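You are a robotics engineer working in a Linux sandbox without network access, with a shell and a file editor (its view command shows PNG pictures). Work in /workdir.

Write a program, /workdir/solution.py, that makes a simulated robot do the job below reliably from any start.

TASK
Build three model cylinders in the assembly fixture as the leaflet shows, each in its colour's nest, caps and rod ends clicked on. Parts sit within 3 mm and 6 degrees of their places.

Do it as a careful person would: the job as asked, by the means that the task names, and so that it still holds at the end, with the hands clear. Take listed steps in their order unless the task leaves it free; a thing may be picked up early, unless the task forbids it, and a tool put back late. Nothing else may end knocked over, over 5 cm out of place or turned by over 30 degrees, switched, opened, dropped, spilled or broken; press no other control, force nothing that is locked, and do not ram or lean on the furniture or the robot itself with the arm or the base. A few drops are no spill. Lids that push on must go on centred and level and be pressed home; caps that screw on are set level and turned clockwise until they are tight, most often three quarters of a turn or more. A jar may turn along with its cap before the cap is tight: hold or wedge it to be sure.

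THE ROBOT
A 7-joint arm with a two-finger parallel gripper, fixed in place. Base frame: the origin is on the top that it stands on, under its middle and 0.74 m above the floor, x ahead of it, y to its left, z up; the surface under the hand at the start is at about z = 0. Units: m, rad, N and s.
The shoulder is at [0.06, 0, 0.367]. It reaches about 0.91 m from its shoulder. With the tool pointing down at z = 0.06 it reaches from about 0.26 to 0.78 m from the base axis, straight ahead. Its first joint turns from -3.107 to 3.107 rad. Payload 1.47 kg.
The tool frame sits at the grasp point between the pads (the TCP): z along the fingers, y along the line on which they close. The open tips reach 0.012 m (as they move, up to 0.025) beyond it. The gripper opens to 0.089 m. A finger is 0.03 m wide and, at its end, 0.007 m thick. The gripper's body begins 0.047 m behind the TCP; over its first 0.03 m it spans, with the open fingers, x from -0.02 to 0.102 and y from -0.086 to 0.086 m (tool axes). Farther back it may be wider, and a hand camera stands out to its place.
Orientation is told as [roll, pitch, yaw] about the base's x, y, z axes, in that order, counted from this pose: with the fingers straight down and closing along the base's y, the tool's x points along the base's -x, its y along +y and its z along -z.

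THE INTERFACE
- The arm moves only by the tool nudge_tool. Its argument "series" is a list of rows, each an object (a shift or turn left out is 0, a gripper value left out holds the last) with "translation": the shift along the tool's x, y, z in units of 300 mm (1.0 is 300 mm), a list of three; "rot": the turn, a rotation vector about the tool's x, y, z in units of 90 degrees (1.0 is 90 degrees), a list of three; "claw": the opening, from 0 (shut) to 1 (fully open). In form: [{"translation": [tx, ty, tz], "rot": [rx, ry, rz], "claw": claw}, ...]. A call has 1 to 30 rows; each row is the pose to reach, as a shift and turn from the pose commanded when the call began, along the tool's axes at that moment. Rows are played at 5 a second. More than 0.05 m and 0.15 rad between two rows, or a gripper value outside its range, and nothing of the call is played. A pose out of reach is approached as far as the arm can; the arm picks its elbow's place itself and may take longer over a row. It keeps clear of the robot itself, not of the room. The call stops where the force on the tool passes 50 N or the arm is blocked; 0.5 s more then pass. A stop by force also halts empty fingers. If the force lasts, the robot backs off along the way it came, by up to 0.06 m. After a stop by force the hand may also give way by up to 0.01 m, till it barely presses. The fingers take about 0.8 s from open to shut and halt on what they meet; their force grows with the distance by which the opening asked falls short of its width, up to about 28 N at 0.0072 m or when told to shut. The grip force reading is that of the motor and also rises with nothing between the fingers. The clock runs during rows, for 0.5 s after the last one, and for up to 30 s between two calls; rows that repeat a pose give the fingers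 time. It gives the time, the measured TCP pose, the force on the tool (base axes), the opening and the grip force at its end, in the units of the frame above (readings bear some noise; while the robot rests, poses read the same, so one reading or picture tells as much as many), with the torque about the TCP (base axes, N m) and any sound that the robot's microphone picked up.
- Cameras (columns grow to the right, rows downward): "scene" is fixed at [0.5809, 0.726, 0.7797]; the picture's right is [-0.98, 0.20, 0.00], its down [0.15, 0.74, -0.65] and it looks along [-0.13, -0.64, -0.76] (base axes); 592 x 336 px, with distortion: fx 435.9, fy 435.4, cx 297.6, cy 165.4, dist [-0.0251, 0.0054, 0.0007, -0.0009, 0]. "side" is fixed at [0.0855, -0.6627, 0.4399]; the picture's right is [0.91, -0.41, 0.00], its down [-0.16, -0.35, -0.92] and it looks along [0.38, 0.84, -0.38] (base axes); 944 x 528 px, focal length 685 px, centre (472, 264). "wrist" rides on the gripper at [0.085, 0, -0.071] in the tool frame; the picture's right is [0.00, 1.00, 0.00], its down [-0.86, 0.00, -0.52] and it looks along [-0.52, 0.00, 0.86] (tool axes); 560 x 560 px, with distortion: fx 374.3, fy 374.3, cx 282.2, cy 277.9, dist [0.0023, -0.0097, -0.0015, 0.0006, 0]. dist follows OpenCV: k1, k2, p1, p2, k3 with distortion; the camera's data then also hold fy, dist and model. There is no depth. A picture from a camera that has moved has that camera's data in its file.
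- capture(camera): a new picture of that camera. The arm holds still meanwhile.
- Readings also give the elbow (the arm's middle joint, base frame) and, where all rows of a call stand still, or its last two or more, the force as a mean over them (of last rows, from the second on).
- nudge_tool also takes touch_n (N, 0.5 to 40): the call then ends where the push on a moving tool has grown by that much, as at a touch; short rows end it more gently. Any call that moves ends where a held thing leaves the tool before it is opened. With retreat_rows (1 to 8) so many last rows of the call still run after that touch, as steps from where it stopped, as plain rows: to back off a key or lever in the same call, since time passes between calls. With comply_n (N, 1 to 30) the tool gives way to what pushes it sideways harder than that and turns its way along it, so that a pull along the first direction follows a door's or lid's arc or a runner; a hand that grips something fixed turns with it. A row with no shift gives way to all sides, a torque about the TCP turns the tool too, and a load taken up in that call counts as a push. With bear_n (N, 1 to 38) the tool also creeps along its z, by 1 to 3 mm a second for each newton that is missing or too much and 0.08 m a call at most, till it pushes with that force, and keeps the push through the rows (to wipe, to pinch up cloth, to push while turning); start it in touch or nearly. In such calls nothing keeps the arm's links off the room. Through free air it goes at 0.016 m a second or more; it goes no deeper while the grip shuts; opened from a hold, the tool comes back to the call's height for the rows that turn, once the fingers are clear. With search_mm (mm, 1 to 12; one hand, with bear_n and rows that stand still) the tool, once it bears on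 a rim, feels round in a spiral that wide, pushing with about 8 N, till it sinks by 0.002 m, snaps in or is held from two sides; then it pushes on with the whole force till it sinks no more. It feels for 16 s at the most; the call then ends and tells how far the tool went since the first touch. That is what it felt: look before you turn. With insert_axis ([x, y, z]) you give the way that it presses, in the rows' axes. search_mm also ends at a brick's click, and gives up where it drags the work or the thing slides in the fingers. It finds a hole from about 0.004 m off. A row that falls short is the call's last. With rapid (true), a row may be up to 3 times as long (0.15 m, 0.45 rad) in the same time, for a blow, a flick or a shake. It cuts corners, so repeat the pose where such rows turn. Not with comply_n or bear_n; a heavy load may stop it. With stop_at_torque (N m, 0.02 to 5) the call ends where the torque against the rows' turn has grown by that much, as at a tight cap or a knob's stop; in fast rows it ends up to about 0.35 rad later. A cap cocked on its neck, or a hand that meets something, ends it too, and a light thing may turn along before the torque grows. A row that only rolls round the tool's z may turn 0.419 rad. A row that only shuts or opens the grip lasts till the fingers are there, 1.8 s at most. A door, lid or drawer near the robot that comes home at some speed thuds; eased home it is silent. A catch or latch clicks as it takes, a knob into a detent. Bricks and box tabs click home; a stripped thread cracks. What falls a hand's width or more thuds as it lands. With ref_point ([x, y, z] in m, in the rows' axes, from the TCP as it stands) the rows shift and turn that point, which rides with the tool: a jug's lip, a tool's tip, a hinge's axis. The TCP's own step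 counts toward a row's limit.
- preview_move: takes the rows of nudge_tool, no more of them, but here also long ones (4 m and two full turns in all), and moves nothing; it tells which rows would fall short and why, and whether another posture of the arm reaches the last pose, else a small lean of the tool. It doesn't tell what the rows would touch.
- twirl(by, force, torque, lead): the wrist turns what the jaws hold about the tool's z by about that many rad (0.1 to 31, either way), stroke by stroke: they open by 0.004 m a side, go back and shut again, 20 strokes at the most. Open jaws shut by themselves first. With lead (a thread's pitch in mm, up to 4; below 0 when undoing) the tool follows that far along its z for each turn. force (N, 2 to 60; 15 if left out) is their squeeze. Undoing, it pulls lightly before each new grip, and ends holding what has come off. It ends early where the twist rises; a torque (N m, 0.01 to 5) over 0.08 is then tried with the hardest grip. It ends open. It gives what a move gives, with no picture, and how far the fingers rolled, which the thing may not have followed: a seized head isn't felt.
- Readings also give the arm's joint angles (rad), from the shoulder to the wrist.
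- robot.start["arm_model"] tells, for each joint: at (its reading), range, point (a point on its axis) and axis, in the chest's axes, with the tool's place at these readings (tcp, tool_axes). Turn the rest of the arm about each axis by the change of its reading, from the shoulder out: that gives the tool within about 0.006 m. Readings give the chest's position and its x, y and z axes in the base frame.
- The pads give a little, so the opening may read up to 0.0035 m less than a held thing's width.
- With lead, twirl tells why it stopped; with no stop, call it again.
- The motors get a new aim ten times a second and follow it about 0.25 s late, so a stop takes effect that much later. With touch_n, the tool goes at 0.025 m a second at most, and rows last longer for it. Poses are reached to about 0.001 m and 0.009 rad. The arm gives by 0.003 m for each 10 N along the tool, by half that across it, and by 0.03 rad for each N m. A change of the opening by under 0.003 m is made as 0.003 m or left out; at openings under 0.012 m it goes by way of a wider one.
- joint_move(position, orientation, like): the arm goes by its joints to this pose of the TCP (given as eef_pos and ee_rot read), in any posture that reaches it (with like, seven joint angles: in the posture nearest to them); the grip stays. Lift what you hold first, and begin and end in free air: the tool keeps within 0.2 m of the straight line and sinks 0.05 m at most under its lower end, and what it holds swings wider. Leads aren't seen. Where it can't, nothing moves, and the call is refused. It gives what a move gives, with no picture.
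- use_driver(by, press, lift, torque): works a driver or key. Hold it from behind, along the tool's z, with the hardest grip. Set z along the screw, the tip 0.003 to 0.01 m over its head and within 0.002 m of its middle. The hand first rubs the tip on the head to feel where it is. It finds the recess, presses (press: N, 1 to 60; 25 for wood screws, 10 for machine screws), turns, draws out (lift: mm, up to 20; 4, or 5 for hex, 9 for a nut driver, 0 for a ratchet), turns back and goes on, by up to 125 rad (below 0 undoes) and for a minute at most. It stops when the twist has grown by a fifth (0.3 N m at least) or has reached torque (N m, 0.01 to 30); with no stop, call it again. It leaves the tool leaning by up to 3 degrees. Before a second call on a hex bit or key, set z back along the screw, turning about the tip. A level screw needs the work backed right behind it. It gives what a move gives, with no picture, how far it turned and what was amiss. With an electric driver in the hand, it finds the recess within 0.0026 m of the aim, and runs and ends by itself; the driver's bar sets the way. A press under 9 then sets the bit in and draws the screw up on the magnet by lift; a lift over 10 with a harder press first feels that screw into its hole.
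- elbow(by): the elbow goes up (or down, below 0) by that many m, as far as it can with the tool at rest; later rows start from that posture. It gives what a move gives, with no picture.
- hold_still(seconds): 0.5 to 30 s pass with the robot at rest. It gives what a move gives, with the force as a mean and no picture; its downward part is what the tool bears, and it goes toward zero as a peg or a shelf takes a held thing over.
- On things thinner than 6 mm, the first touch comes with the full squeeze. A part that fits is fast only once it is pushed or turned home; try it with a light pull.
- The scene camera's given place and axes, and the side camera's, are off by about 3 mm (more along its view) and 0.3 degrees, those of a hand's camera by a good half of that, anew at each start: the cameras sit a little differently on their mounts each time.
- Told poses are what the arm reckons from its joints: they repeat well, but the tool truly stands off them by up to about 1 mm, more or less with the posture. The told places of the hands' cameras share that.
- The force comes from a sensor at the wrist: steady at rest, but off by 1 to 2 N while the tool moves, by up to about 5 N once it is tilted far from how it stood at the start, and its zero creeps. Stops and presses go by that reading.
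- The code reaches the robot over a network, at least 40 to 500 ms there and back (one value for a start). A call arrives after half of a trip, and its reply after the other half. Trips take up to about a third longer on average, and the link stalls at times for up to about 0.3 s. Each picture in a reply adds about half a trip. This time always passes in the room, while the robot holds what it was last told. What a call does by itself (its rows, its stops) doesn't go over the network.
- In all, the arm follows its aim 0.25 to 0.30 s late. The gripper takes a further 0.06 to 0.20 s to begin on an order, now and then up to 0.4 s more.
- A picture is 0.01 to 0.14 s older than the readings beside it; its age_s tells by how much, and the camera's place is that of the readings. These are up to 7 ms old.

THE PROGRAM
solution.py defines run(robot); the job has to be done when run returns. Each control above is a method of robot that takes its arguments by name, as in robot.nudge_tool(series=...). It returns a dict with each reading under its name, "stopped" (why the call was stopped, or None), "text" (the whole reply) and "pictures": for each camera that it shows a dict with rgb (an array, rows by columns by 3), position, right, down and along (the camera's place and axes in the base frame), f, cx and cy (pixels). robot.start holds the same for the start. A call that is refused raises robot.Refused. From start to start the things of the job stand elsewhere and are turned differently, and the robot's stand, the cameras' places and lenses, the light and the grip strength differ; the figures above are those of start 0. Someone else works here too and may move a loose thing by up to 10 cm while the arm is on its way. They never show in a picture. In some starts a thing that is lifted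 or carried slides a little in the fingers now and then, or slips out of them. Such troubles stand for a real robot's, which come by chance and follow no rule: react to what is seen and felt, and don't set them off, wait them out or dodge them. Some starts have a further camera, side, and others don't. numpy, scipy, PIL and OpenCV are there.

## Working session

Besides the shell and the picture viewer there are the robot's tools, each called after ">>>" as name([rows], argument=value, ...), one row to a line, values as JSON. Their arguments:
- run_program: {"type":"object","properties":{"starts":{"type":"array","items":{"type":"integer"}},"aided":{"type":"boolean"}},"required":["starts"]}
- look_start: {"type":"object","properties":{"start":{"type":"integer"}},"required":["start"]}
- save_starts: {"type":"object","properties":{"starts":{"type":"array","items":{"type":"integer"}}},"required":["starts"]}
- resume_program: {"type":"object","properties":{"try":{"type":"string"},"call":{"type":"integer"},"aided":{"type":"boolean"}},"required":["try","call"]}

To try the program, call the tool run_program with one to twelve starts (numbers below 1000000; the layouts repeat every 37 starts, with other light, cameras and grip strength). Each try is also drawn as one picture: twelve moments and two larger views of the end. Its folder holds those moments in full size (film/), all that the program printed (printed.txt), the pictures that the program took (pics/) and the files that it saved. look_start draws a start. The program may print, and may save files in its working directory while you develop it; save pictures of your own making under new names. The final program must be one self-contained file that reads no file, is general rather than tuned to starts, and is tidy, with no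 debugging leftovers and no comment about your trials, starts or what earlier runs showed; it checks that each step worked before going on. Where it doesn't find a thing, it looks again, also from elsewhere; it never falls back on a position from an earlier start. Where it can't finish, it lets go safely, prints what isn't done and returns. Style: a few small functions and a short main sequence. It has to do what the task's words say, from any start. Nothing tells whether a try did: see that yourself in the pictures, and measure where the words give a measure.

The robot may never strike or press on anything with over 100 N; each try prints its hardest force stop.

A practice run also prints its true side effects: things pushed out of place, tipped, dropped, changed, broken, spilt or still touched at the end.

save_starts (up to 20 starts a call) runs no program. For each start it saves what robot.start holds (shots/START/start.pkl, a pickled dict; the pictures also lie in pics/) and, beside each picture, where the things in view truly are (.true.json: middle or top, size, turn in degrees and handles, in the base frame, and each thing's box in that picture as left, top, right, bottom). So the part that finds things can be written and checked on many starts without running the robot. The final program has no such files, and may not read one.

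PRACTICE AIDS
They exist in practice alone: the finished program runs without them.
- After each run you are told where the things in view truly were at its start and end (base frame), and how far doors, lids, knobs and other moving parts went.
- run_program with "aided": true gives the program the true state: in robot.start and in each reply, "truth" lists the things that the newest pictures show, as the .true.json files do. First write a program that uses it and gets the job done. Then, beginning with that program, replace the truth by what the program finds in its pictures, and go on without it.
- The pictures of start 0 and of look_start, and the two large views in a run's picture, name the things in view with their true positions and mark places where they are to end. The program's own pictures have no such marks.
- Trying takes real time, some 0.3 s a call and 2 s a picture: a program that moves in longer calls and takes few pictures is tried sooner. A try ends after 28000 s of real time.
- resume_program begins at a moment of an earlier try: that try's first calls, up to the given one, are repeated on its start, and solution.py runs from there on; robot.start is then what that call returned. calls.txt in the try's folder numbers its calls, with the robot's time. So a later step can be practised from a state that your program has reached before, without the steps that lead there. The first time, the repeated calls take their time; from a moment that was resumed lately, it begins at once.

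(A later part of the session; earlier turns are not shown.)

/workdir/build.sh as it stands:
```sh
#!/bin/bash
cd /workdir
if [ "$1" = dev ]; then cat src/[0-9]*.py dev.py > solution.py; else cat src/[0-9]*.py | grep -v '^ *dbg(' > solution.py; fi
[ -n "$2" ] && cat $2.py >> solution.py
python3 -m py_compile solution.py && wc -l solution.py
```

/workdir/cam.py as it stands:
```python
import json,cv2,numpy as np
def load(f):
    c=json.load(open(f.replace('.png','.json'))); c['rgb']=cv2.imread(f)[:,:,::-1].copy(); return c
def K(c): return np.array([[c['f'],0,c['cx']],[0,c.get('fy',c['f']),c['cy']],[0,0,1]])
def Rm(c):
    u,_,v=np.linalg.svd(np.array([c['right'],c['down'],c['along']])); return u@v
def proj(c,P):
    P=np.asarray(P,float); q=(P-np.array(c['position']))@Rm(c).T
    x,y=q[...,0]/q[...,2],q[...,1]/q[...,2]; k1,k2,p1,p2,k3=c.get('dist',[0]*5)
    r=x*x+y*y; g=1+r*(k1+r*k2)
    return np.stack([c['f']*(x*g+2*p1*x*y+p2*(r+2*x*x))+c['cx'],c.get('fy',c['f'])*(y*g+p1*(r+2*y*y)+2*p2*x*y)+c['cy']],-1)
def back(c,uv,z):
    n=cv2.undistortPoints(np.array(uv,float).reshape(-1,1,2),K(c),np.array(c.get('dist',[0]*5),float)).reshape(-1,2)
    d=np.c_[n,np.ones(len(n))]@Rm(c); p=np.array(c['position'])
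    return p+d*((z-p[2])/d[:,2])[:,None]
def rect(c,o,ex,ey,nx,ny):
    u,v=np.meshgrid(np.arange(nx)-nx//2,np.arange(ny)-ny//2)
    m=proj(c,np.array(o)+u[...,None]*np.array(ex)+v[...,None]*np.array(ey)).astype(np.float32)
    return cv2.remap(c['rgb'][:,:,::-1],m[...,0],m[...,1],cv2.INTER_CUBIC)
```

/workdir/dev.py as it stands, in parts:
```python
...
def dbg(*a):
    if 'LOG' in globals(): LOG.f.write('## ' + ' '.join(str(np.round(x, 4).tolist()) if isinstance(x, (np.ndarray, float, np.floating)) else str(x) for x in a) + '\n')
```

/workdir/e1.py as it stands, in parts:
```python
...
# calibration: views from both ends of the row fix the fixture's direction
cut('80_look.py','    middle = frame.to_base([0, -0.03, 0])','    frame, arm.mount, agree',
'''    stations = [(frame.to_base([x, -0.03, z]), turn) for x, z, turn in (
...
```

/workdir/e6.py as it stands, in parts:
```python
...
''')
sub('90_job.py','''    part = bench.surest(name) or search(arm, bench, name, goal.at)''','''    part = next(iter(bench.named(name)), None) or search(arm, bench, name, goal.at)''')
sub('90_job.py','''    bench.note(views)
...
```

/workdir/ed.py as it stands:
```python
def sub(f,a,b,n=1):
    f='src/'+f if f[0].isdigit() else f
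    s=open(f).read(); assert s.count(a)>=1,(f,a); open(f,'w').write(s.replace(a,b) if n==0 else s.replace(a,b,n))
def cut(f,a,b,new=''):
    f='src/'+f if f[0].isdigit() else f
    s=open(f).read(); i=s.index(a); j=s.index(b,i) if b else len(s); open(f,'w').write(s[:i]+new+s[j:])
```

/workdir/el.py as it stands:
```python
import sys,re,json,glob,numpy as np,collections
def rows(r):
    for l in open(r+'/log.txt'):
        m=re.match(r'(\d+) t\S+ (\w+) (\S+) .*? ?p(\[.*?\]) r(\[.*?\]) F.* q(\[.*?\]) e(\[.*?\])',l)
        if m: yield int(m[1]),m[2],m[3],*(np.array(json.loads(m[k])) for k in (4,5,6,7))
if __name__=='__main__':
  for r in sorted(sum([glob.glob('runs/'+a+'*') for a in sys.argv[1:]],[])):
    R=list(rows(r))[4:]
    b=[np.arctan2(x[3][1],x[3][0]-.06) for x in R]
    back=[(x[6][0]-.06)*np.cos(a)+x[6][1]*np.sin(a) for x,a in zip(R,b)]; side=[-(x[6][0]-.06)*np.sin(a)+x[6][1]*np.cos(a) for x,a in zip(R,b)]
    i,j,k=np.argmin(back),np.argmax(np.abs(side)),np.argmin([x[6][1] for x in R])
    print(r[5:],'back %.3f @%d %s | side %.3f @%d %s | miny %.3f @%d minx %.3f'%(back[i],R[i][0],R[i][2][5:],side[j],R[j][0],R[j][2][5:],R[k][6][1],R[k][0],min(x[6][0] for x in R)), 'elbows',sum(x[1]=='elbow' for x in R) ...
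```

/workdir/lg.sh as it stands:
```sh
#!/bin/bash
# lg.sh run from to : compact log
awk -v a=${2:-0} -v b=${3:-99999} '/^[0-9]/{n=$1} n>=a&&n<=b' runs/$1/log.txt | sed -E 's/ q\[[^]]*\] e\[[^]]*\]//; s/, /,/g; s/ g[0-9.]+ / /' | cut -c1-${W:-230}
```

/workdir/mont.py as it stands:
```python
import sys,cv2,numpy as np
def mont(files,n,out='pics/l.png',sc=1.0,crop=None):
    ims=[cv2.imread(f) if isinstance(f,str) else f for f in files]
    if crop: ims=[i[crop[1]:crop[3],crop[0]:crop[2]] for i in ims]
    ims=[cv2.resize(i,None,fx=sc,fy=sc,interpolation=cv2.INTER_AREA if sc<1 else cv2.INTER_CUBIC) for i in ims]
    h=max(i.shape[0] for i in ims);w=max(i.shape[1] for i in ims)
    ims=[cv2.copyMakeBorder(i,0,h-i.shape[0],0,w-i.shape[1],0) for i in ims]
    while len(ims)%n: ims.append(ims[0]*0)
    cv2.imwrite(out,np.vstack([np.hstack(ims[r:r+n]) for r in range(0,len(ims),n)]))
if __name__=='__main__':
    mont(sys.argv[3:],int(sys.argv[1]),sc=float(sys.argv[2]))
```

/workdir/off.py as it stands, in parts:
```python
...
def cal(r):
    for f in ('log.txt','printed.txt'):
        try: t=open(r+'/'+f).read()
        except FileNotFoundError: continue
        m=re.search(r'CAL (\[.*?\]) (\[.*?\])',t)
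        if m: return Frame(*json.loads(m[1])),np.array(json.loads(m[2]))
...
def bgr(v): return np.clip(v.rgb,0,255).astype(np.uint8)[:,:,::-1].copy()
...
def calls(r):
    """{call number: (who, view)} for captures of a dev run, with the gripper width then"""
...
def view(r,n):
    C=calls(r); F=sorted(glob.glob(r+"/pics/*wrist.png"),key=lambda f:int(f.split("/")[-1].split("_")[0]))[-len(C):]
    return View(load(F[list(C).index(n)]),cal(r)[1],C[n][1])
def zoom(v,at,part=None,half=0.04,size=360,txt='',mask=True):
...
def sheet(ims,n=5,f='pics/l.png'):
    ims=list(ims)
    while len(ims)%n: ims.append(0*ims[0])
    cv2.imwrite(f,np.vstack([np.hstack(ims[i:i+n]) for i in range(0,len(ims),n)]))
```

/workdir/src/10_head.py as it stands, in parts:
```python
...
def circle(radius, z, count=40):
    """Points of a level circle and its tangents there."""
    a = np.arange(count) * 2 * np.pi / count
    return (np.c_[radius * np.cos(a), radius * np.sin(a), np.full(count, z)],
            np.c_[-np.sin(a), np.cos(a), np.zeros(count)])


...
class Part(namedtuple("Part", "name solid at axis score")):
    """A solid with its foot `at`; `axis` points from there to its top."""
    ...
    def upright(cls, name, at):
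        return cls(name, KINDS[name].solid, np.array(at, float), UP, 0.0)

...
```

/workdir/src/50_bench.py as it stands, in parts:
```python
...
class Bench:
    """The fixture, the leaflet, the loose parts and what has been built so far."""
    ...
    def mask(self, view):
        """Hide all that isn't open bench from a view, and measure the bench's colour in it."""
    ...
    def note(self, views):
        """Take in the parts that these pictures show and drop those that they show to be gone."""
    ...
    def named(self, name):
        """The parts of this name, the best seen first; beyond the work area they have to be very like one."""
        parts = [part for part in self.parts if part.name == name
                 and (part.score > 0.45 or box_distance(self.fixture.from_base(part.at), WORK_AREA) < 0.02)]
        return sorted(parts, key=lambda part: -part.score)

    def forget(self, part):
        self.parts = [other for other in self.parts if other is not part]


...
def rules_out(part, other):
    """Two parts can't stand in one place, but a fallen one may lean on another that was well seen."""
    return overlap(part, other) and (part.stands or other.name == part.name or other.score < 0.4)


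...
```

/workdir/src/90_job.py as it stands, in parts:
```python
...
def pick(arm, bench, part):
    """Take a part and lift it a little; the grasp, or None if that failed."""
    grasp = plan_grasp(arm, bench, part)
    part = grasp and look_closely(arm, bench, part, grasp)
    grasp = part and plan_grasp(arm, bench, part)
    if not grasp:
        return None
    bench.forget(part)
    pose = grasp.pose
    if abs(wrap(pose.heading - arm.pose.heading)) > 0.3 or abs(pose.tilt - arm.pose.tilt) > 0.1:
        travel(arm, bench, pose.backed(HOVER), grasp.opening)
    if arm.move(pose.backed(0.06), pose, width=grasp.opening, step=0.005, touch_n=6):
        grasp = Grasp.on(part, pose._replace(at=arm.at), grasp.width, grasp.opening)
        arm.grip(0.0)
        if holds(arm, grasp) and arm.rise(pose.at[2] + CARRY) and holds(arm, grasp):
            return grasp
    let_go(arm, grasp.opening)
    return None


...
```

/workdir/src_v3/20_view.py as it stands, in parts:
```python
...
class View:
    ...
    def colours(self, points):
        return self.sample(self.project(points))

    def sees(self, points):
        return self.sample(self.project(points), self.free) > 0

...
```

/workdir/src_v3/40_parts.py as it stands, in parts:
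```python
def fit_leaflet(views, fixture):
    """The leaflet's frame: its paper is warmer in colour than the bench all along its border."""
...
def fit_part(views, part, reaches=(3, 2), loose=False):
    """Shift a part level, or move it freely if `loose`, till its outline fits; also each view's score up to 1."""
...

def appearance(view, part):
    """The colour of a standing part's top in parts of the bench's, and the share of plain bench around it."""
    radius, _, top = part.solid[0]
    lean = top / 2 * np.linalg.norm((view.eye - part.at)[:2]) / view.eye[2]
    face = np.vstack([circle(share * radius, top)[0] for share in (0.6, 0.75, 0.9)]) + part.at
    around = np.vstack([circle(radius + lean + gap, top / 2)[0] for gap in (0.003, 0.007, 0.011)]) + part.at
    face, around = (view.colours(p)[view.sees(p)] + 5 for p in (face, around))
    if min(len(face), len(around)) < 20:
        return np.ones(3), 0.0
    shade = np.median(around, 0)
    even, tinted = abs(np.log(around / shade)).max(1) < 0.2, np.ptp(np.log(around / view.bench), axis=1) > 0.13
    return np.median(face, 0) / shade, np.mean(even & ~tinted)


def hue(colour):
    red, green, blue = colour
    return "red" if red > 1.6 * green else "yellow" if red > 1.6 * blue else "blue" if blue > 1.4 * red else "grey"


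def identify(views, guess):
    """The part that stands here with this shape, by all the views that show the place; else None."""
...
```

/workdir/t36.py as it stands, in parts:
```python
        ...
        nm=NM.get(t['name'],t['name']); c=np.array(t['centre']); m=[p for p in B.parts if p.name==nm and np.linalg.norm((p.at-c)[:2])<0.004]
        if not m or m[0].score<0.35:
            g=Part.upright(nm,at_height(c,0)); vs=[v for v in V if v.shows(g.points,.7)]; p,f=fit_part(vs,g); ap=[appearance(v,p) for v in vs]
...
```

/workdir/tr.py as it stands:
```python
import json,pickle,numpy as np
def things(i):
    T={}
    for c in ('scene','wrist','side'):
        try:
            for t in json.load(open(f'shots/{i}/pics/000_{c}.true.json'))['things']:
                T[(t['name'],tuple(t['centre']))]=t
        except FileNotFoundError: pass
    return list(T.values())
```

>>> run_program(starts=[0,18], aided=true)

```text
start 0: the program ran to its end; ended at 904 s after 448 calls; force stops 0; side effects: none; picture: runs/031_start0/film.png
truly, at the start (base frame, m): red housing middle [0.704, 0.234, 0.013], turned -140.0 degrees; large piston middle [0.358, 0.404, 0.024], turned -178.0 degrees; short spring middle [0.233, -0.001, 0.006], turned -58.0 degrees; black housing middle [0.528, 0.289, 0.013], turned -172.0 degrees; small piston middle [0.41, 0.202, 0.024], turned 101.0 degrees; short spring middle [0.755, 0.185, 0.006], turned -48.0 degrees; silver housing middle [0.57, 0.09, 0.013], turned -150.0 degrees; large piston middle [0.613, 0.243, 0.024], turned 103.0 degrees; short spring middle [0.353, 0.224, 0.006], turned -114.0 degrees; blue cap middle [0.505, 0.017, 0.006], turned -101.0 degrees; rod end middle [0.155, -0.121, 0.009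], turned -47.0 degrees; blue cap middle [0.346, -0.039, 0.006], turned 166.0 degrees; rod end middle [0.448, -0.071, 0.009], turned 144.0 degrees; blue cap middle [0.388, -0.137, 0.006], turned -88.0 degrees; rod end middle [0.296, 0.081, 0.009], turned 173.0 degrees
truly, at the end (base frame, m): red housing middle [0.493, 0.178, 0.022], turned 153.0 degrees; large piston middle [0.388, 0.072, 0.037], turned 84.0 degrees; short spring middle [0.493, 0.178, 0.025], turned -150.0 degrees; black housing middle [0.441, 0.125, 0.022], turned 114.0 degrees; small piston middle [0.441, 0.125, 0.037], turned 27.0 degrees; short spring middle [0.443, 0.125, 0.025], turned -109.0 degrees; silver housing middle [0.387, 0.072, 0.022], turned 102.0 degrees; large piston middle [0.494, 0.179, 0.037], turned 36.0 degrees; short spring middle [0.388, 0.07, 0.025], turned 172.0 degrees; blue cap middle [0.441, 0.125, 0.037], turned -146.0 degrees; rod end middle [0.494, 0.179, 0.062], turned -89.0 degrees; blue cap middle [0.387, 0.072, 0.037], turned 128.0 degrees; rod end middle [0.388, 0.072, 0.062], turned 107.0 degrees; blue cap middle [0.493, 0.178, 0.037], turned -110.0 degrees; rod end middle [0.441, 0.125, 0.062], turned 105.0 degrees; leaflet middle [0.662, -0.096, 0.133], turned -135.0 degrees
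All three cylinders are built.

start 18: the program ran to its end; ended at 995 s after 502 calls; force stops 0; side effects: none; picture: runs/031_start18/film.png
truly, at the start (base frame, m): red housing middle [0.391, -0.377, 0.013], turned 157.0 degrees; large piston middle [0.649, -0.281, 0.024], turned 15.0 degrees; short spring middle [0.656, -0.375, 0.006], turned -138.0 degrees; black housing middle [0.38, -0.056, 0.013], turned -124.0 degrees; small piston middle [0.318, -0.142, 0.024], turned 36.0 degrees; short spring middle [0.594, -0.275, 0.006], turned -123.0 degrees; silver housing middle [0.534, -0.167, 0.013], turned -128.0 degrees; large piston middle [0.226, -0.297, 0.024], turned -156.0 degrees; short spring middle [0.361, -0.322, 0.006], turned 10.0 degrees; blue cap middle [0.141, -0.366, 0.006], turned -121.0 degrees; rod end middle [0.151, 0.011, 0.009], turned -28.0 degrees; blue cap middle [0.106, -0.224, 0.006], turned 126.0 degrees; rod end middle [0.193, -0.035, 0.009], turned 23.0 degrees; blue cap middle [0.003, -0.4, 0.006], turned 35.0 degrees; rod end middle [0.318, -0.283, 0.009], turned -75.0 degrees
truly, at the end (base frame, m): red housing middle [0.424, -0.223, 0.022], turned 117.0 degrees; large piston middle [0.424, -0.223, 0.037], turned -43.0 degrees; short spring middle [0.425, -0.224, 0.025], turned 172.0 degrees; black housing middle [0.35, -0.223, 0.022], turned 154.0 degrees; small piston middle [0.35, -0.223, 0.037], turned -24.0 degrees; short spring middle [0.35, -0.224, 0.025], turned 174.0 degrees; silver housing middle [0.275, -0.223, 0.022], turned 165.0 degrees; large piston middle [0.275, -0.222, 0.037], turned 174.0 degrees; short spring middle [0.275, -0.223, 0.025], turned -35.0 degrees; blue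 cap middle [0.35, -0.223, 0.037], turned -136.0 degrees; rod end middle [0.151, 0.011, 0.009], turned -28.0 degrees; blue cap middle [0.275, -0.223, 0.037], turned 111.0 degrees; rod end middle [0.35, -0.224, 0.062], turned -52.0 degrees; blue cap middle [0.424, -0.223, 0.037], turned 40.0 degrees; rod end middle [0.424, -0.223, 0.061], turned -77.0 degrees
Stopped: the rod end doesn't go in. Not done: rod end in the silver nest.
```

```bash
cd /workdir; python3 - <<'EOF'
import glob,re,json,numpy as np,collections
d=collections.defaultdict(list)
for f in glob.glob('runs/03[01]*/log.txt')+glob.glob('runs/023*/log.txt'):
    for m in re.finditer(r'## seated ([a-z ]+) (\[.*?\])',open(f).read()): d[m[1]].append(np.linalg.norm(json.loads(m[2])))
for k,v in d.items(): print(k,np.sort(v).round(1))
EOF
python3 ev.py 031_start0; python3 ev.py 031_start18 | head -30; python3 el.py 031; grep -c preview runs/031_start18/log.txt
```

```text
red housing [0.1 0.1 0.2 0.3 0.3 0.4 0.4 0.4 0.4 0.4 0.4 0.5 0.6 0.6 0.8 0.9 1. ]
black housing [0.1 0.2 0.2 0.4 0.5 0.5 0.5 0.5 0.6 0.6 0.6 0.7 0.8 0.9 1.3]
silver housing [0.  0.3 0.3 0.3 0.3 0.4 0.4 0.4 0.5 0.7 0.7 0.7 0.9 0.9 1. ]
large piston [0.  0.1 0.1 0.1 0.1 0.1 0.2 0.2 0.2 0.3 0.3 0.3 0.3 0.3 0.4 0.4 0.4 0.5
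 0.6 0.6 0.7 0.7 0.7 0.7 0.8 0.8 0.8 0.8 0.8 0.8 0.8 0.9 0.9 0.9 1.  1.
 1.  1.1 1.1 1.2 1.2 1.2 1.3 1.4 1.4 1.4 2.  2.1 2.4 2.4]
small piston [0.6 0.6 0.6 0.7 0.9 0.9 1.  1.  1.1 1.1 1.1 1.1 1.2 1.3 1.3 1.4 1.5 1.6
 1.6 1.7 1.7 1.7 1.9 2.  2.1]
spring [0.1 0.2 0.2 0.3 0.3 0.3 0.3 0.3 0.4 0.4 0.4 0.4 0.5 0.5 0.5 0.5 0.5 0.5
 0.6 0.6 0.6 0.6 0.6 0.6 0.6 0.6 0.6 0.6 0.6 0.6 0.7 0.7 0.7 0.8 0.8 0.9
 0.9 1.1 1.1 1.2 1.8 1.8 2.1 3.2 3.3]
cap [0.1 0.1 0.2 0.2 0.2 0.3 0.3 0.3 0.3 0.3 0.3 0.4 0.4 0.4 0.4 0.4 0.5 0.5
 0.5 0.5 0.5 0.5 0.6 0.6 0.6 0.6 0.6 0.6 0.8 0.8 0.8 0.8 0.8 0.8 0.9 0.9
 0.9 1.1 1.1 1.2 1.7]
rod end [0.1 0.3 0.3 0.3 0.3 0.3 0.3 0.4 0.4 0.4 0.4 0.5 0.5 0.5 0.5 0.5 0.6 0.6
 0.7 0.7 0.8 0.9 0.9 0.9 0.9 0.9 1.  1.  1.1 1.2 1.3 1.4 1.6 1.7]
   93 found [([0.569,0.0893,0.0125],0,0.58)] true [([0.57,0.09,0.013],0)] next []
   105 rest tilt 0.0
   119 found [([0.4402,0.0113,0.0125],0,0.62)] true [([0.441,0.012,0.013],0)] next []
   152 seated True 0.5341
   166 seated True 0.543
   186 seated True 0.4062
   196 rest tilt -0.3
   210 found [([0.3256,-0.1015,0.0052],0,0.39)] true [([0.326,-0.1,0.006],0)] next []
   227 found [([0.4243,-0.0043,0.0052],0,0.43)] true [([0.425,-0.004,0.006],0)] next []
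   251 rest tilt 0.25
   267 found [([0.6963,0.1815,0.0052],0,0.4)] true [([0.697,0.182,0.006],0)] next []
   372 rest tilt -0.45
   387 found [([0.2412,-0.2151,0.0075],0,0.5)] true [([0.242,-0.215,0.009],0)] next []
   115 seated True 0.4636
   128 seated True 0.5412
   144 seated True 0.5485
   212 found [([0.0615,-0.3377,0.0055],0,0.59)] true [([0.062,-0.337,0.006],0)] next []
   302 rest tilt -0.3
   316 found [([0.3298,-0.0847,0.0075],0,0.51)] true [([0.33,-0.084,0.009],0)] next []
   348 found [([0.1503,0.0109,0.0075],0,0.49)] true [([0.151,0.011,0.009],0)] next []
   362 found [([0.1501,0.0109,0.0075],0,0.49)] true [([0.151,0.011,0.009],0)] next []
   376 found [([0.1505,0.011,0.0075],0,0.5)] true [([0.151,0.011,0.009],0)] next []
   390 found [([0.1503,0.0111,0.0075],0,0.5)] true [([0.151,0.011,0.009],0)] next []
   404 found [([0.1503,0.0111,0.0075],0,0.49)] true [([0.151,0.011,0.009],0)] next []
   418 found [([0.1502,0.011,0.0075],0,0.5)] true [([0.151,0.011,0.009],0)] next []
   432 found [([0.1503,0.011,0.0075],0,0.5)] true [([0.151,0.011,0.009],0)] next []
   446 found [([0.1504,0.011,0.0075],0,0.5)] true [([0.151,0.011,0.009],0)] next []
   460 found [([0.1504,0.0109,0.0075],0,0.5)] true [([0.151,0.011,0.009],0)] next []
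   474 found [([0.1503,0.0109,0.0075],0,0.5)] true [([0.151,0.011,0.009],0)] next []
   488 found [([0.1502,0.011,0.0075],0,0.49)] true [([0.151,0.011,0.009],0)] next []
   502 found [([0.1502,0.011,0.0075],0,0.49)] true [([0.151,0.011,0.009],0)] next []
031_start0 back -0.074 @36 look_from<survey | side 0.097 @371 pick<bring | miny -0.133 @376 minx -0.033 elbows 0
031_start18 back -0.082 @454 ghten<travel<look_round | side 0.119 @13 find_fixture<get_bearings | miny -0.185 @199 minx -0.059 elbows 0
30
```

```bash
cd /workdir; grep -n "0.151\|0.150" runs/014_start18/log.txt | grep "## plan" | cut -c1-200; W=220 ./lg.sh 031_start18 345 365 | grep -v '^#T' | head -30
```

```text
358:## plan rod end [0.1505, 0.0109, 0.0] 0.3274 (array([0.1605, 0.0109, 0.0314]), np.float64(-0.12), -0.6) -0.0006
372:## plan rod end [0.1505, 0.0111, 0.0] 0.3646 (array([0.1605, 0.0111, 0.0314]), np.float64(-0.12), -0.6) -0.0006
386:## plan rod end [0.1503, 0.0108, 0.0] 0.3438 (array([0.1603, 0.0108, 0.0314]), np.float64(-0.12), -0.6) -0.0006
400:## plan rod end [0.1506, 0.0108, 0.0] 0.3622 (array([0.1605, 0.0108, 0.0314]), np.float64(-0.12), -0.6) -0.0006
345 capture #79 look<look_round<sightings {'camera': 'wrist'} taken
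346 t716.6 nudge move<travel<look_round  p[0.2115,0.1628,0.2171] r[-0.002,-0.303,-2.32] F[0.8,0.4,0.6] w0.0884 
347 t718.1 joint straighten<travel<look_round {'position': [0.21136394073623488,0.16272586596308244,0.2172141961029775],'orientation': [-0.0007998182243960095,-0.3011999744404612,-2.3199339482969368],'like': [0.821556526
348 capture #80 look<look_round<sightings {'camera': 'wrist'} taken
## SEARCH rod end [0.15,0.0113,0.0]
## located [([0.1503,0.0109,0.0075],0,0.49),([0.1503,0.0109,0.0075],0,0.49),([0.1503,0.0109,0.0075],0,0.49),([0.1503,0.011,0.0075],0,0.48)]
## sighting [0.1503,0.0109,0.0075] [0.0,0.0,1.0] 0.4912
349 preview_move #80 reaches<is_reachable<plan_grasp  every row is in reach
350 preview_move #80 reaches<is_reachable<plan_grasp  every row is in reach
## plan rod end [0.1503,0.0109,0.0] 0.4912 (array([0.1602,0.0109,0.0314]),np.float64(-0.12),-0.6) -0.0011
351 t727.7 nudge move<travel<look_closely  p[0.2311,0.0109,0.135] r[0.0,-0.601,3.14] F[-0.4,-0.2,1.2] w0.0296 
352 capture #81 look<look_closely<pick {'camera': 'wrist'} taken
353 t729.6 nudge move<look_closely<pick  p[0.2027,0.0107,0.0933] r[0.0,-0.601,3.142] F[-0.2,-0.4,1.2] w0.0296 
354 capture #82 look<look_closely<pick {'camera': 'wrist'} taken
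355 t733.5 nudge move<travel<look_round  p[0.2461,-0.1214,0.2177] r[-0.003,-0.3,2.566] F[0.2,0.0,-0.1] w0.0887 
356 t735.2 joint straighten<travel<look_round {'position': [0.24624344277255433,-0.12112023837183931,0.2174541961029775],'orientation': [-0.0011999999990970345,-0.30000002683431637,2.5659531852324617],'like': [-0.5766092
357 capture #83 look<look_round<sightings {'camera': 'wrist'} taken
358 t738.4 nudge move<travel<look_round  p[0.2795,0.0264,0.2175] r[-0.002,-0.3,-3.018] F[0.4,0.0,0.3] w0.0887 
359 capture #84 look<look_round<sightings {'camera': 'wrist'} taken
360 t741.5 nudge move<travel<look_round  p[0.2124,0.1621,0.2176] r[0.005,-0.3,-2.325] F[0.7,0.3,0.5] w0.0887 
361 t743.1 joint straighten<travel<look_round {'position': [0.21219330589065025,0.16200728824371405,0.21741419610297752],'orientation': [0.001999999989677148,-0.3000001672162673,-2.324824966157739],'like': [0.81662277869
362 capture #85 look<look_round<sightings {'camera': 'wrist'} taken
## SEARCH rod end [0.1503,0.0109,0.0]
## located [([0.1501,0.0109,0.0075],0,0.49),([0.1501,0.0109,0.0075],0,0.49),([0.1501,0.0109,0.0075],0,0.49),([0.1502,0.0109,0.0075],0,0.49)]
## sighting [0.1501,0.0109,0.0075] [0.0,0.0,1.0] 0.492
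363 preview_move #85 reaches<is_reachable<plan_grasp  every row is in reach
364 preview_move #85 reaches<is_reachable<plan_grasp  every row is in reach
## plan rod end [0.1501,0.0109,0.0] 0.492 (array([0.1601,0.0109,0.0314]),np.float64(-0.12),-0.6) -0.0011
365 t753.4 nudge move<travel<look_closely  p[0.2303,0.0106,0.1348] r[0.0,-0.597,3.14] F[-0.3,-0.4,1.4] w0.0296 
```

```bash
cd /workdir; cat > t39.py <<'EOF'
from off import *
R='runs/031_start18'; fr,mount=cal(R); C=calls(R); V=[view(R,k) for k in [k for k in C if 'survey' in C[k][0]][:8]]
B=Bench(fr); B.leaflet=fit_leaflet(V,fr)
g=Part.upright('rod end',[.1503,.0109,0]); ims=[]
for ks in ((352,354),):
    W=[view(R,k) for k in ks]
    for v in W: B.mask(v)
    p,f=fit_part(W,g); print(p.at,f,[appearance(v,p) for v in W],[v.sees(g.points).mean() for v in W],identify(W,g),[v.bench for v in W])
    ims+=[zoom(v,g.middle,p,half=.06,size=480) for v in W]+[cv2.resize(bgr(W[1]),(480,480))]
sheet(ims,3)
EOF
python3 t39.py
```

```text
[0.14963716 0.01093581 0.        ] [0.79856582 0.78716785] [(array([1.7473178 , 1.2921369 , 0.42147952], dtype=float32), np.float64(0.3416666666666667)), (array([1.9767505, 1.4814025, 0.4190514], dtype=float32), np.float64(0.25833333333333336))] [np.float64(1.0), np.float64(1.0)] None [array([125.16797, 133.16016, 141.08594], dtype=float32), array([101.26172, 103.75   , 105.10742], dtype=float32)]
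```

View /workdir/pics/l.png

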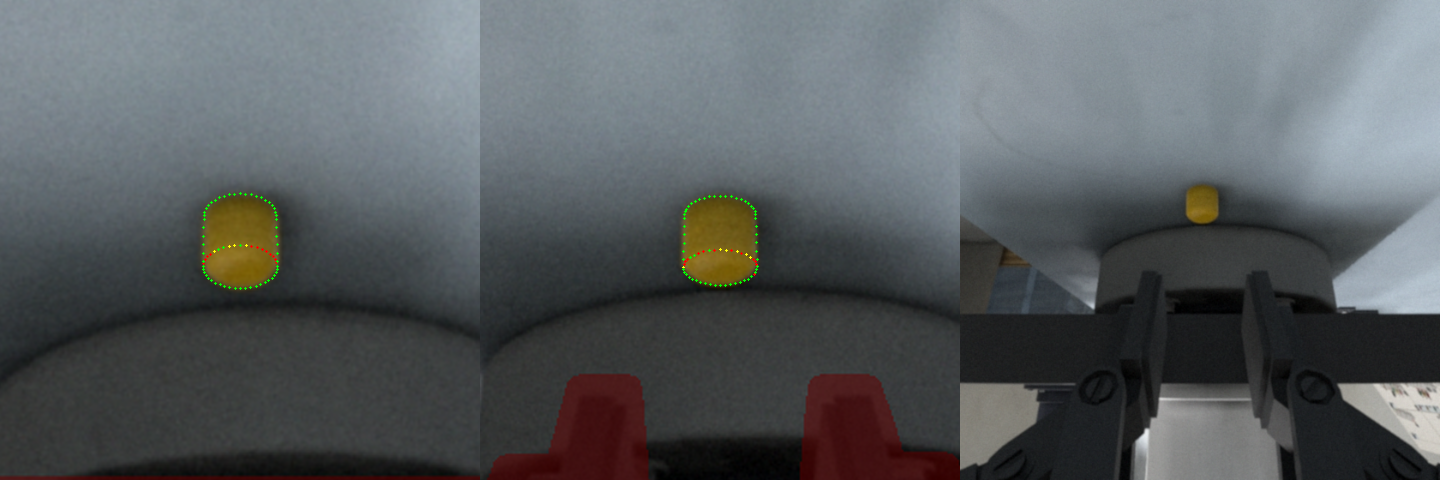

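```bash
cd /workdir; grep -E "^## (seated (spring|.*piston)|CAL)" runs/031_start0/log.txt; python3 - <<'EOF'
import json,re
n=0;last=None
for l in open('runs/031_start0/log.txt'):
    m=re.match(r'(\d+) ',l)
    if m: n=m[1]
    if l.startswith('#T'):
        T=[(t[0][:7],t[1][:2]) for t in json.loads(l[3:]) if t[0] in('short spring',) and t[1][2]>.02 and t[1][0]<.46]
        if T!=last and len(T)>1: print(n,T); last=T
EOF
OMP_NUM_THREADS=1 python3 t36.py 010 009 023 031 > /tmp/a.txt; cut -c1-330 /tmp/a.txt
```

```text
## CAL [0.4400692691738517, 0.12475876541514846, 3.9249210550575824] [-0.000925, -0.001143, 0.001004, -0.001833, 0.000264, -0.002517] 0.9293000102043152
## seated large piston [1.0199, -0.472, 0.0] True 0.6296 False
## seated large piston [0.5491, -0.1412, 0.0] True 0.5341 False
## seated small piston [-0.0119, -0.5828, 0.0] True 0.543 False
## seated small piston [0.6045, 0.1296, 0.0] True 0.6571 False
## seated large piston [-1.5453, 1.8884, 0.0] True 0.5844 False
## seated large piston [-1.416, 0.242, 0.0] True 0.4062 False
## seated spring [-0.2845, 0.5255, 0.0] True 0.7717 False
## seated spring [0.4921, 0.6452, 0.0] True 0.6599 False
## seated spring [-0.1433, -0.0502, 0.0] True 0.7158 False
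296 [('short s', [0.442, 0.125]), ('short s', [0.387, 0.071])]
337 [('short s', [0.441, 0.125]), ('short s', [0.387, 0.071])]
349 [('short s', [0.441, 0.125]), ('short s', [0.388, 0.07])]
423 [('short s', [0.442, 0.125]), ('short s', [0.388, 0.07])]
430 [('short s', [0.443, 0.125]), ('short s', [0.388, 0.07])]Traceback (most recent call last):
  File "/workdir/t36.py", line 14, in <module>
    g=Part.upright(nm,at_height(c,0)); vs=[v for v in V if v.shows(g.points,.7)]; p,f=fit_part(vs,g); ap=[appearance(v,p) for v in vs]
                                                                                      ~~~~~~~~^^^^^^
  File "<string>", line 391, in fit_part
ValueError: not enough values to unpack (expected 3, got 0)
```

```bash
cd /workdir; sed -i 's/if not m or m\[0\].score<0.35/if not m or m[0].score<0.4/' t36.py; OMP_NUM_THREADS=1 python3 t36.py 019 023 027 028 030 031 > /tmp/a.txt; cat > e7.py <<'EOF'
from ed import *
cut('80_look.py','    bench.forget(part)\n    if not part.stands:',None,'''    bench.forget(part)
    if part.stands:
        bench.note(views)
        part = next((p for p in bench.named(part.name) if p.stands and np.linalg.norm(p.at - part.at) < 0.02), part)
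    part, fits = fit_part(views, part, (4, 3, 2))
    dbg("refit", part.at, fits[-1])
    bench.parts = [other for other in bench.parts if not rules_out(part, other)]
    return part if fits[-1] > 0.3 else None
''')
sub('90_job.py','''    bench.forget(part)
    pose = grasp.pose
''','''    pose = grasp.pose
''')
cut('40_parts.py','def appearance(','def hue(','''def appearance(view, part):
    """The colour of a standing part's top in parts of the bench's, and the share of plain bench around it."""
    radius, _, top = part.solid[0]
    lean = top / 2 * np.linalg.norm((view.eye - part.at)[:2]) / view.eye[2]
    face = np.vstack([circle(share * radius, top)[0] for share in (0.6, 0.75, 0.9)]) + part.at
    ring = np.vstack([circle(radius + lean + gap, top / 2)[0] for gap in (0.003, 0.007, 0.011)]) + part.at
    face, ring = face[view.sees(face)], ring[view.sees(ring)]
    if min(len(face), len(ring)) < 20:
        return np.ones(3), 0.0
    around = view.colours(ring) + 5
    light, slopes = np.log(around.mean(1)), np.c_[ring[:, :2], np.ones(len(ring))]
    uneven = light - slopes @ np.linalg.lstsq(slopes, light, rcond=None)[0]
    even, tinted = abs(uneven - np.median(uneven)) < 0.18, np.ptp(np.log(around / view.bench), axis=1) > 0.13
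    return np.median(view.colours(face) + 5, 0) / np.median(around, 0), np.mean(even & ~tinted)


''')
EOF
python3 e7.py;  OMP_NUM_THREADS=1 python3 t36.py 019 023 027 028 030 031 > /tmp/b.txt; grep -v "15 15 \[\]  \[\]" /tmp/a.txt | cut -c1-300; echo; grep -v "15 15 \[\]  \[\]" /tmp/b.txt | cut -c1-300; wc -l /tmp/a.txt; python3 t39.py
```

```text
019_start1 15 16 [] EXTRA [('spring', [0.102, -0.248], 0.27)]
019_start3 15 16 [] EXTRA [('spring', [0.949, 0.195], 0.26)]
019_start7 15 16 [] EXTRA [('spring', [0.102, -0.248], 0.25)]
023_start3 15 16 [] EXTRA [('spring', [0.949, 0.195], 0.25)]
023_start5 15 16 [] EXTRA [('spring', [0.098, -0.174], 0.29)]
023_start6 15 16 [] EXTRA [('spring', [0.067, -0.282], 0.28)]
023_start9 15 16 [] EXTRA [('spring', [0.102, -0.248], 0.26)]
027_start11 15 16 [] EXTRA [('spring', [-0.05, -0.197], 0.28)]
027_start13 15 16 [] EXTRA [('spring', [0.105, -0.181], 0.36)]
027_start2 15 15 [('black housing', [0.525, 0.087], [], 'fits', [0.46, 0.69], 'plain', [0.95, 0.88], 'shade', [0.34, 0.39]), ('small piston', [0.608, 0.244], 0.39, 'fits', [0.24, 0.55, 0.21, 0.31], 'plain', [0.91, 0.94, 0.86, 0.83], 'shade', [1.18, 1.37, 0.97, 0.93]), ('large piston', [0.544, 0.016]
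028_start12 15 16 [] EXTRA [('spring', [0.033, -0.316], 0.29)]
030_start10 15 16 [] EXTRA [('spring', [0.138, -0.211], 0.31)]
030_start15 15 16 [] EXTRA [('spring', [0.071, -0.216], 0.34)]
030_start18 15 15 [('spring', [0.656, -0.375], [], 'fits', [0.55], 'plain', [1.0], 'shade', [0.66]), ('rod end', [0.151, 0.011], 0.33, 'fits', [0.83, 0.89, 0.91], 'plain', [0.37, 0.35, 0.41], 'shade', [1.3, 1.17, 1.24])] EXTRA [('spring', [0.658, -0.378], 0.46)]
030_start19 15 16 [] EXTRA [('spring', [0.07, -0.283], 0.28)]
031_start18 15 15 [('rod end', [0.151, 0.011], 0.34, 'fits', [0.87, 0.81, 0.91], 'plain', [0.36, 0.38, 0.43], 'shade', [1.38, 1.18, 1.23])]  []

019_start1 15 16 [] EXTRA [('large piston', [0.096, -0.251], 0.26)]
019_start7 15 16 [] EXTRA [('large piston', [0.096, -0.252], 0.27)]
023_start6 15 16 [] EXTRA [('large piston', [0.061, -0.287], 0.27)]
023_start8 15 16 [] EXTRA [('spring', [0.956, 0.201], 0.28)]
027_start13 15 16 [] EXTRA [('spring', [0.105, -0.181], 0.25)]
027_start2 15 15 [('large piston', [0.544, 0.016], 0.36, 'fits', [0.34, 0.29, 0.51], 'plain', [0.68, 0.88, 0.93], 'shade', [0.31, 0.41, 0.39]), ('rod end', [0.309, 0.093], 0.33, 'fits', [0.2, 0.16, 0.64, 0.46, 0.15, 0.29], 'plain', [0.96, 0.97, 0.96, 0.97, 0.95, 0.97], 'shade', [0.97, 0.99, 1.06, 1.
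028_start12 15 16 [] EXTRA [('large piston', [0.026, -0.321], 0.26)]
030_start14 15 16 [] EXTRA [('large piston', [0.097, -0.252], 0.26)]
030_start15 15 16 [] EXTRA [('spring', [0.071, -0.216], 0.27)]
030_start18 15 15 [('spring', [0.656, -0.375], [], 'fits', [0.55], 'plain', [1.0], 'shade', [0.66])] EXTRA [('spring', [0.658, -0.378], 0.46)]
030_start7 15 16 [] EXTRA [('large piston', [0.096, -0.252], 0.27)]
27 /tmp/a.txt
[0.14963716 0.01093581 0.        ] [0.79856582 0.78716785] [(array([1.7473178 , 1.2921369 , 0.42147952], dtype=float32), np.float64(0.9166666666666666)), (array([1.9767505, 1.4814025, 0.4190514], dtype=float32), np.float64(0.8833333333333333))] [np.float64(1.0), np.float64(1.0)] Part(name='rod end', solid=((0.009, 0, 0.015), (0.0055, 0, 0)), at=array([0.14963716, 0.01093581, 0.        ]), axis=array([0., 0., 1.]), score=np.float64(0.713675134549538)) [array([125.16797, 133.16016, 141.08594], dtype=float32), array([101.26172, 103.75   , 105.10742], dtype=float32)]
```

```bash
cd /workdir; ./build.sh dev
```

```text
1310 solution.py
```

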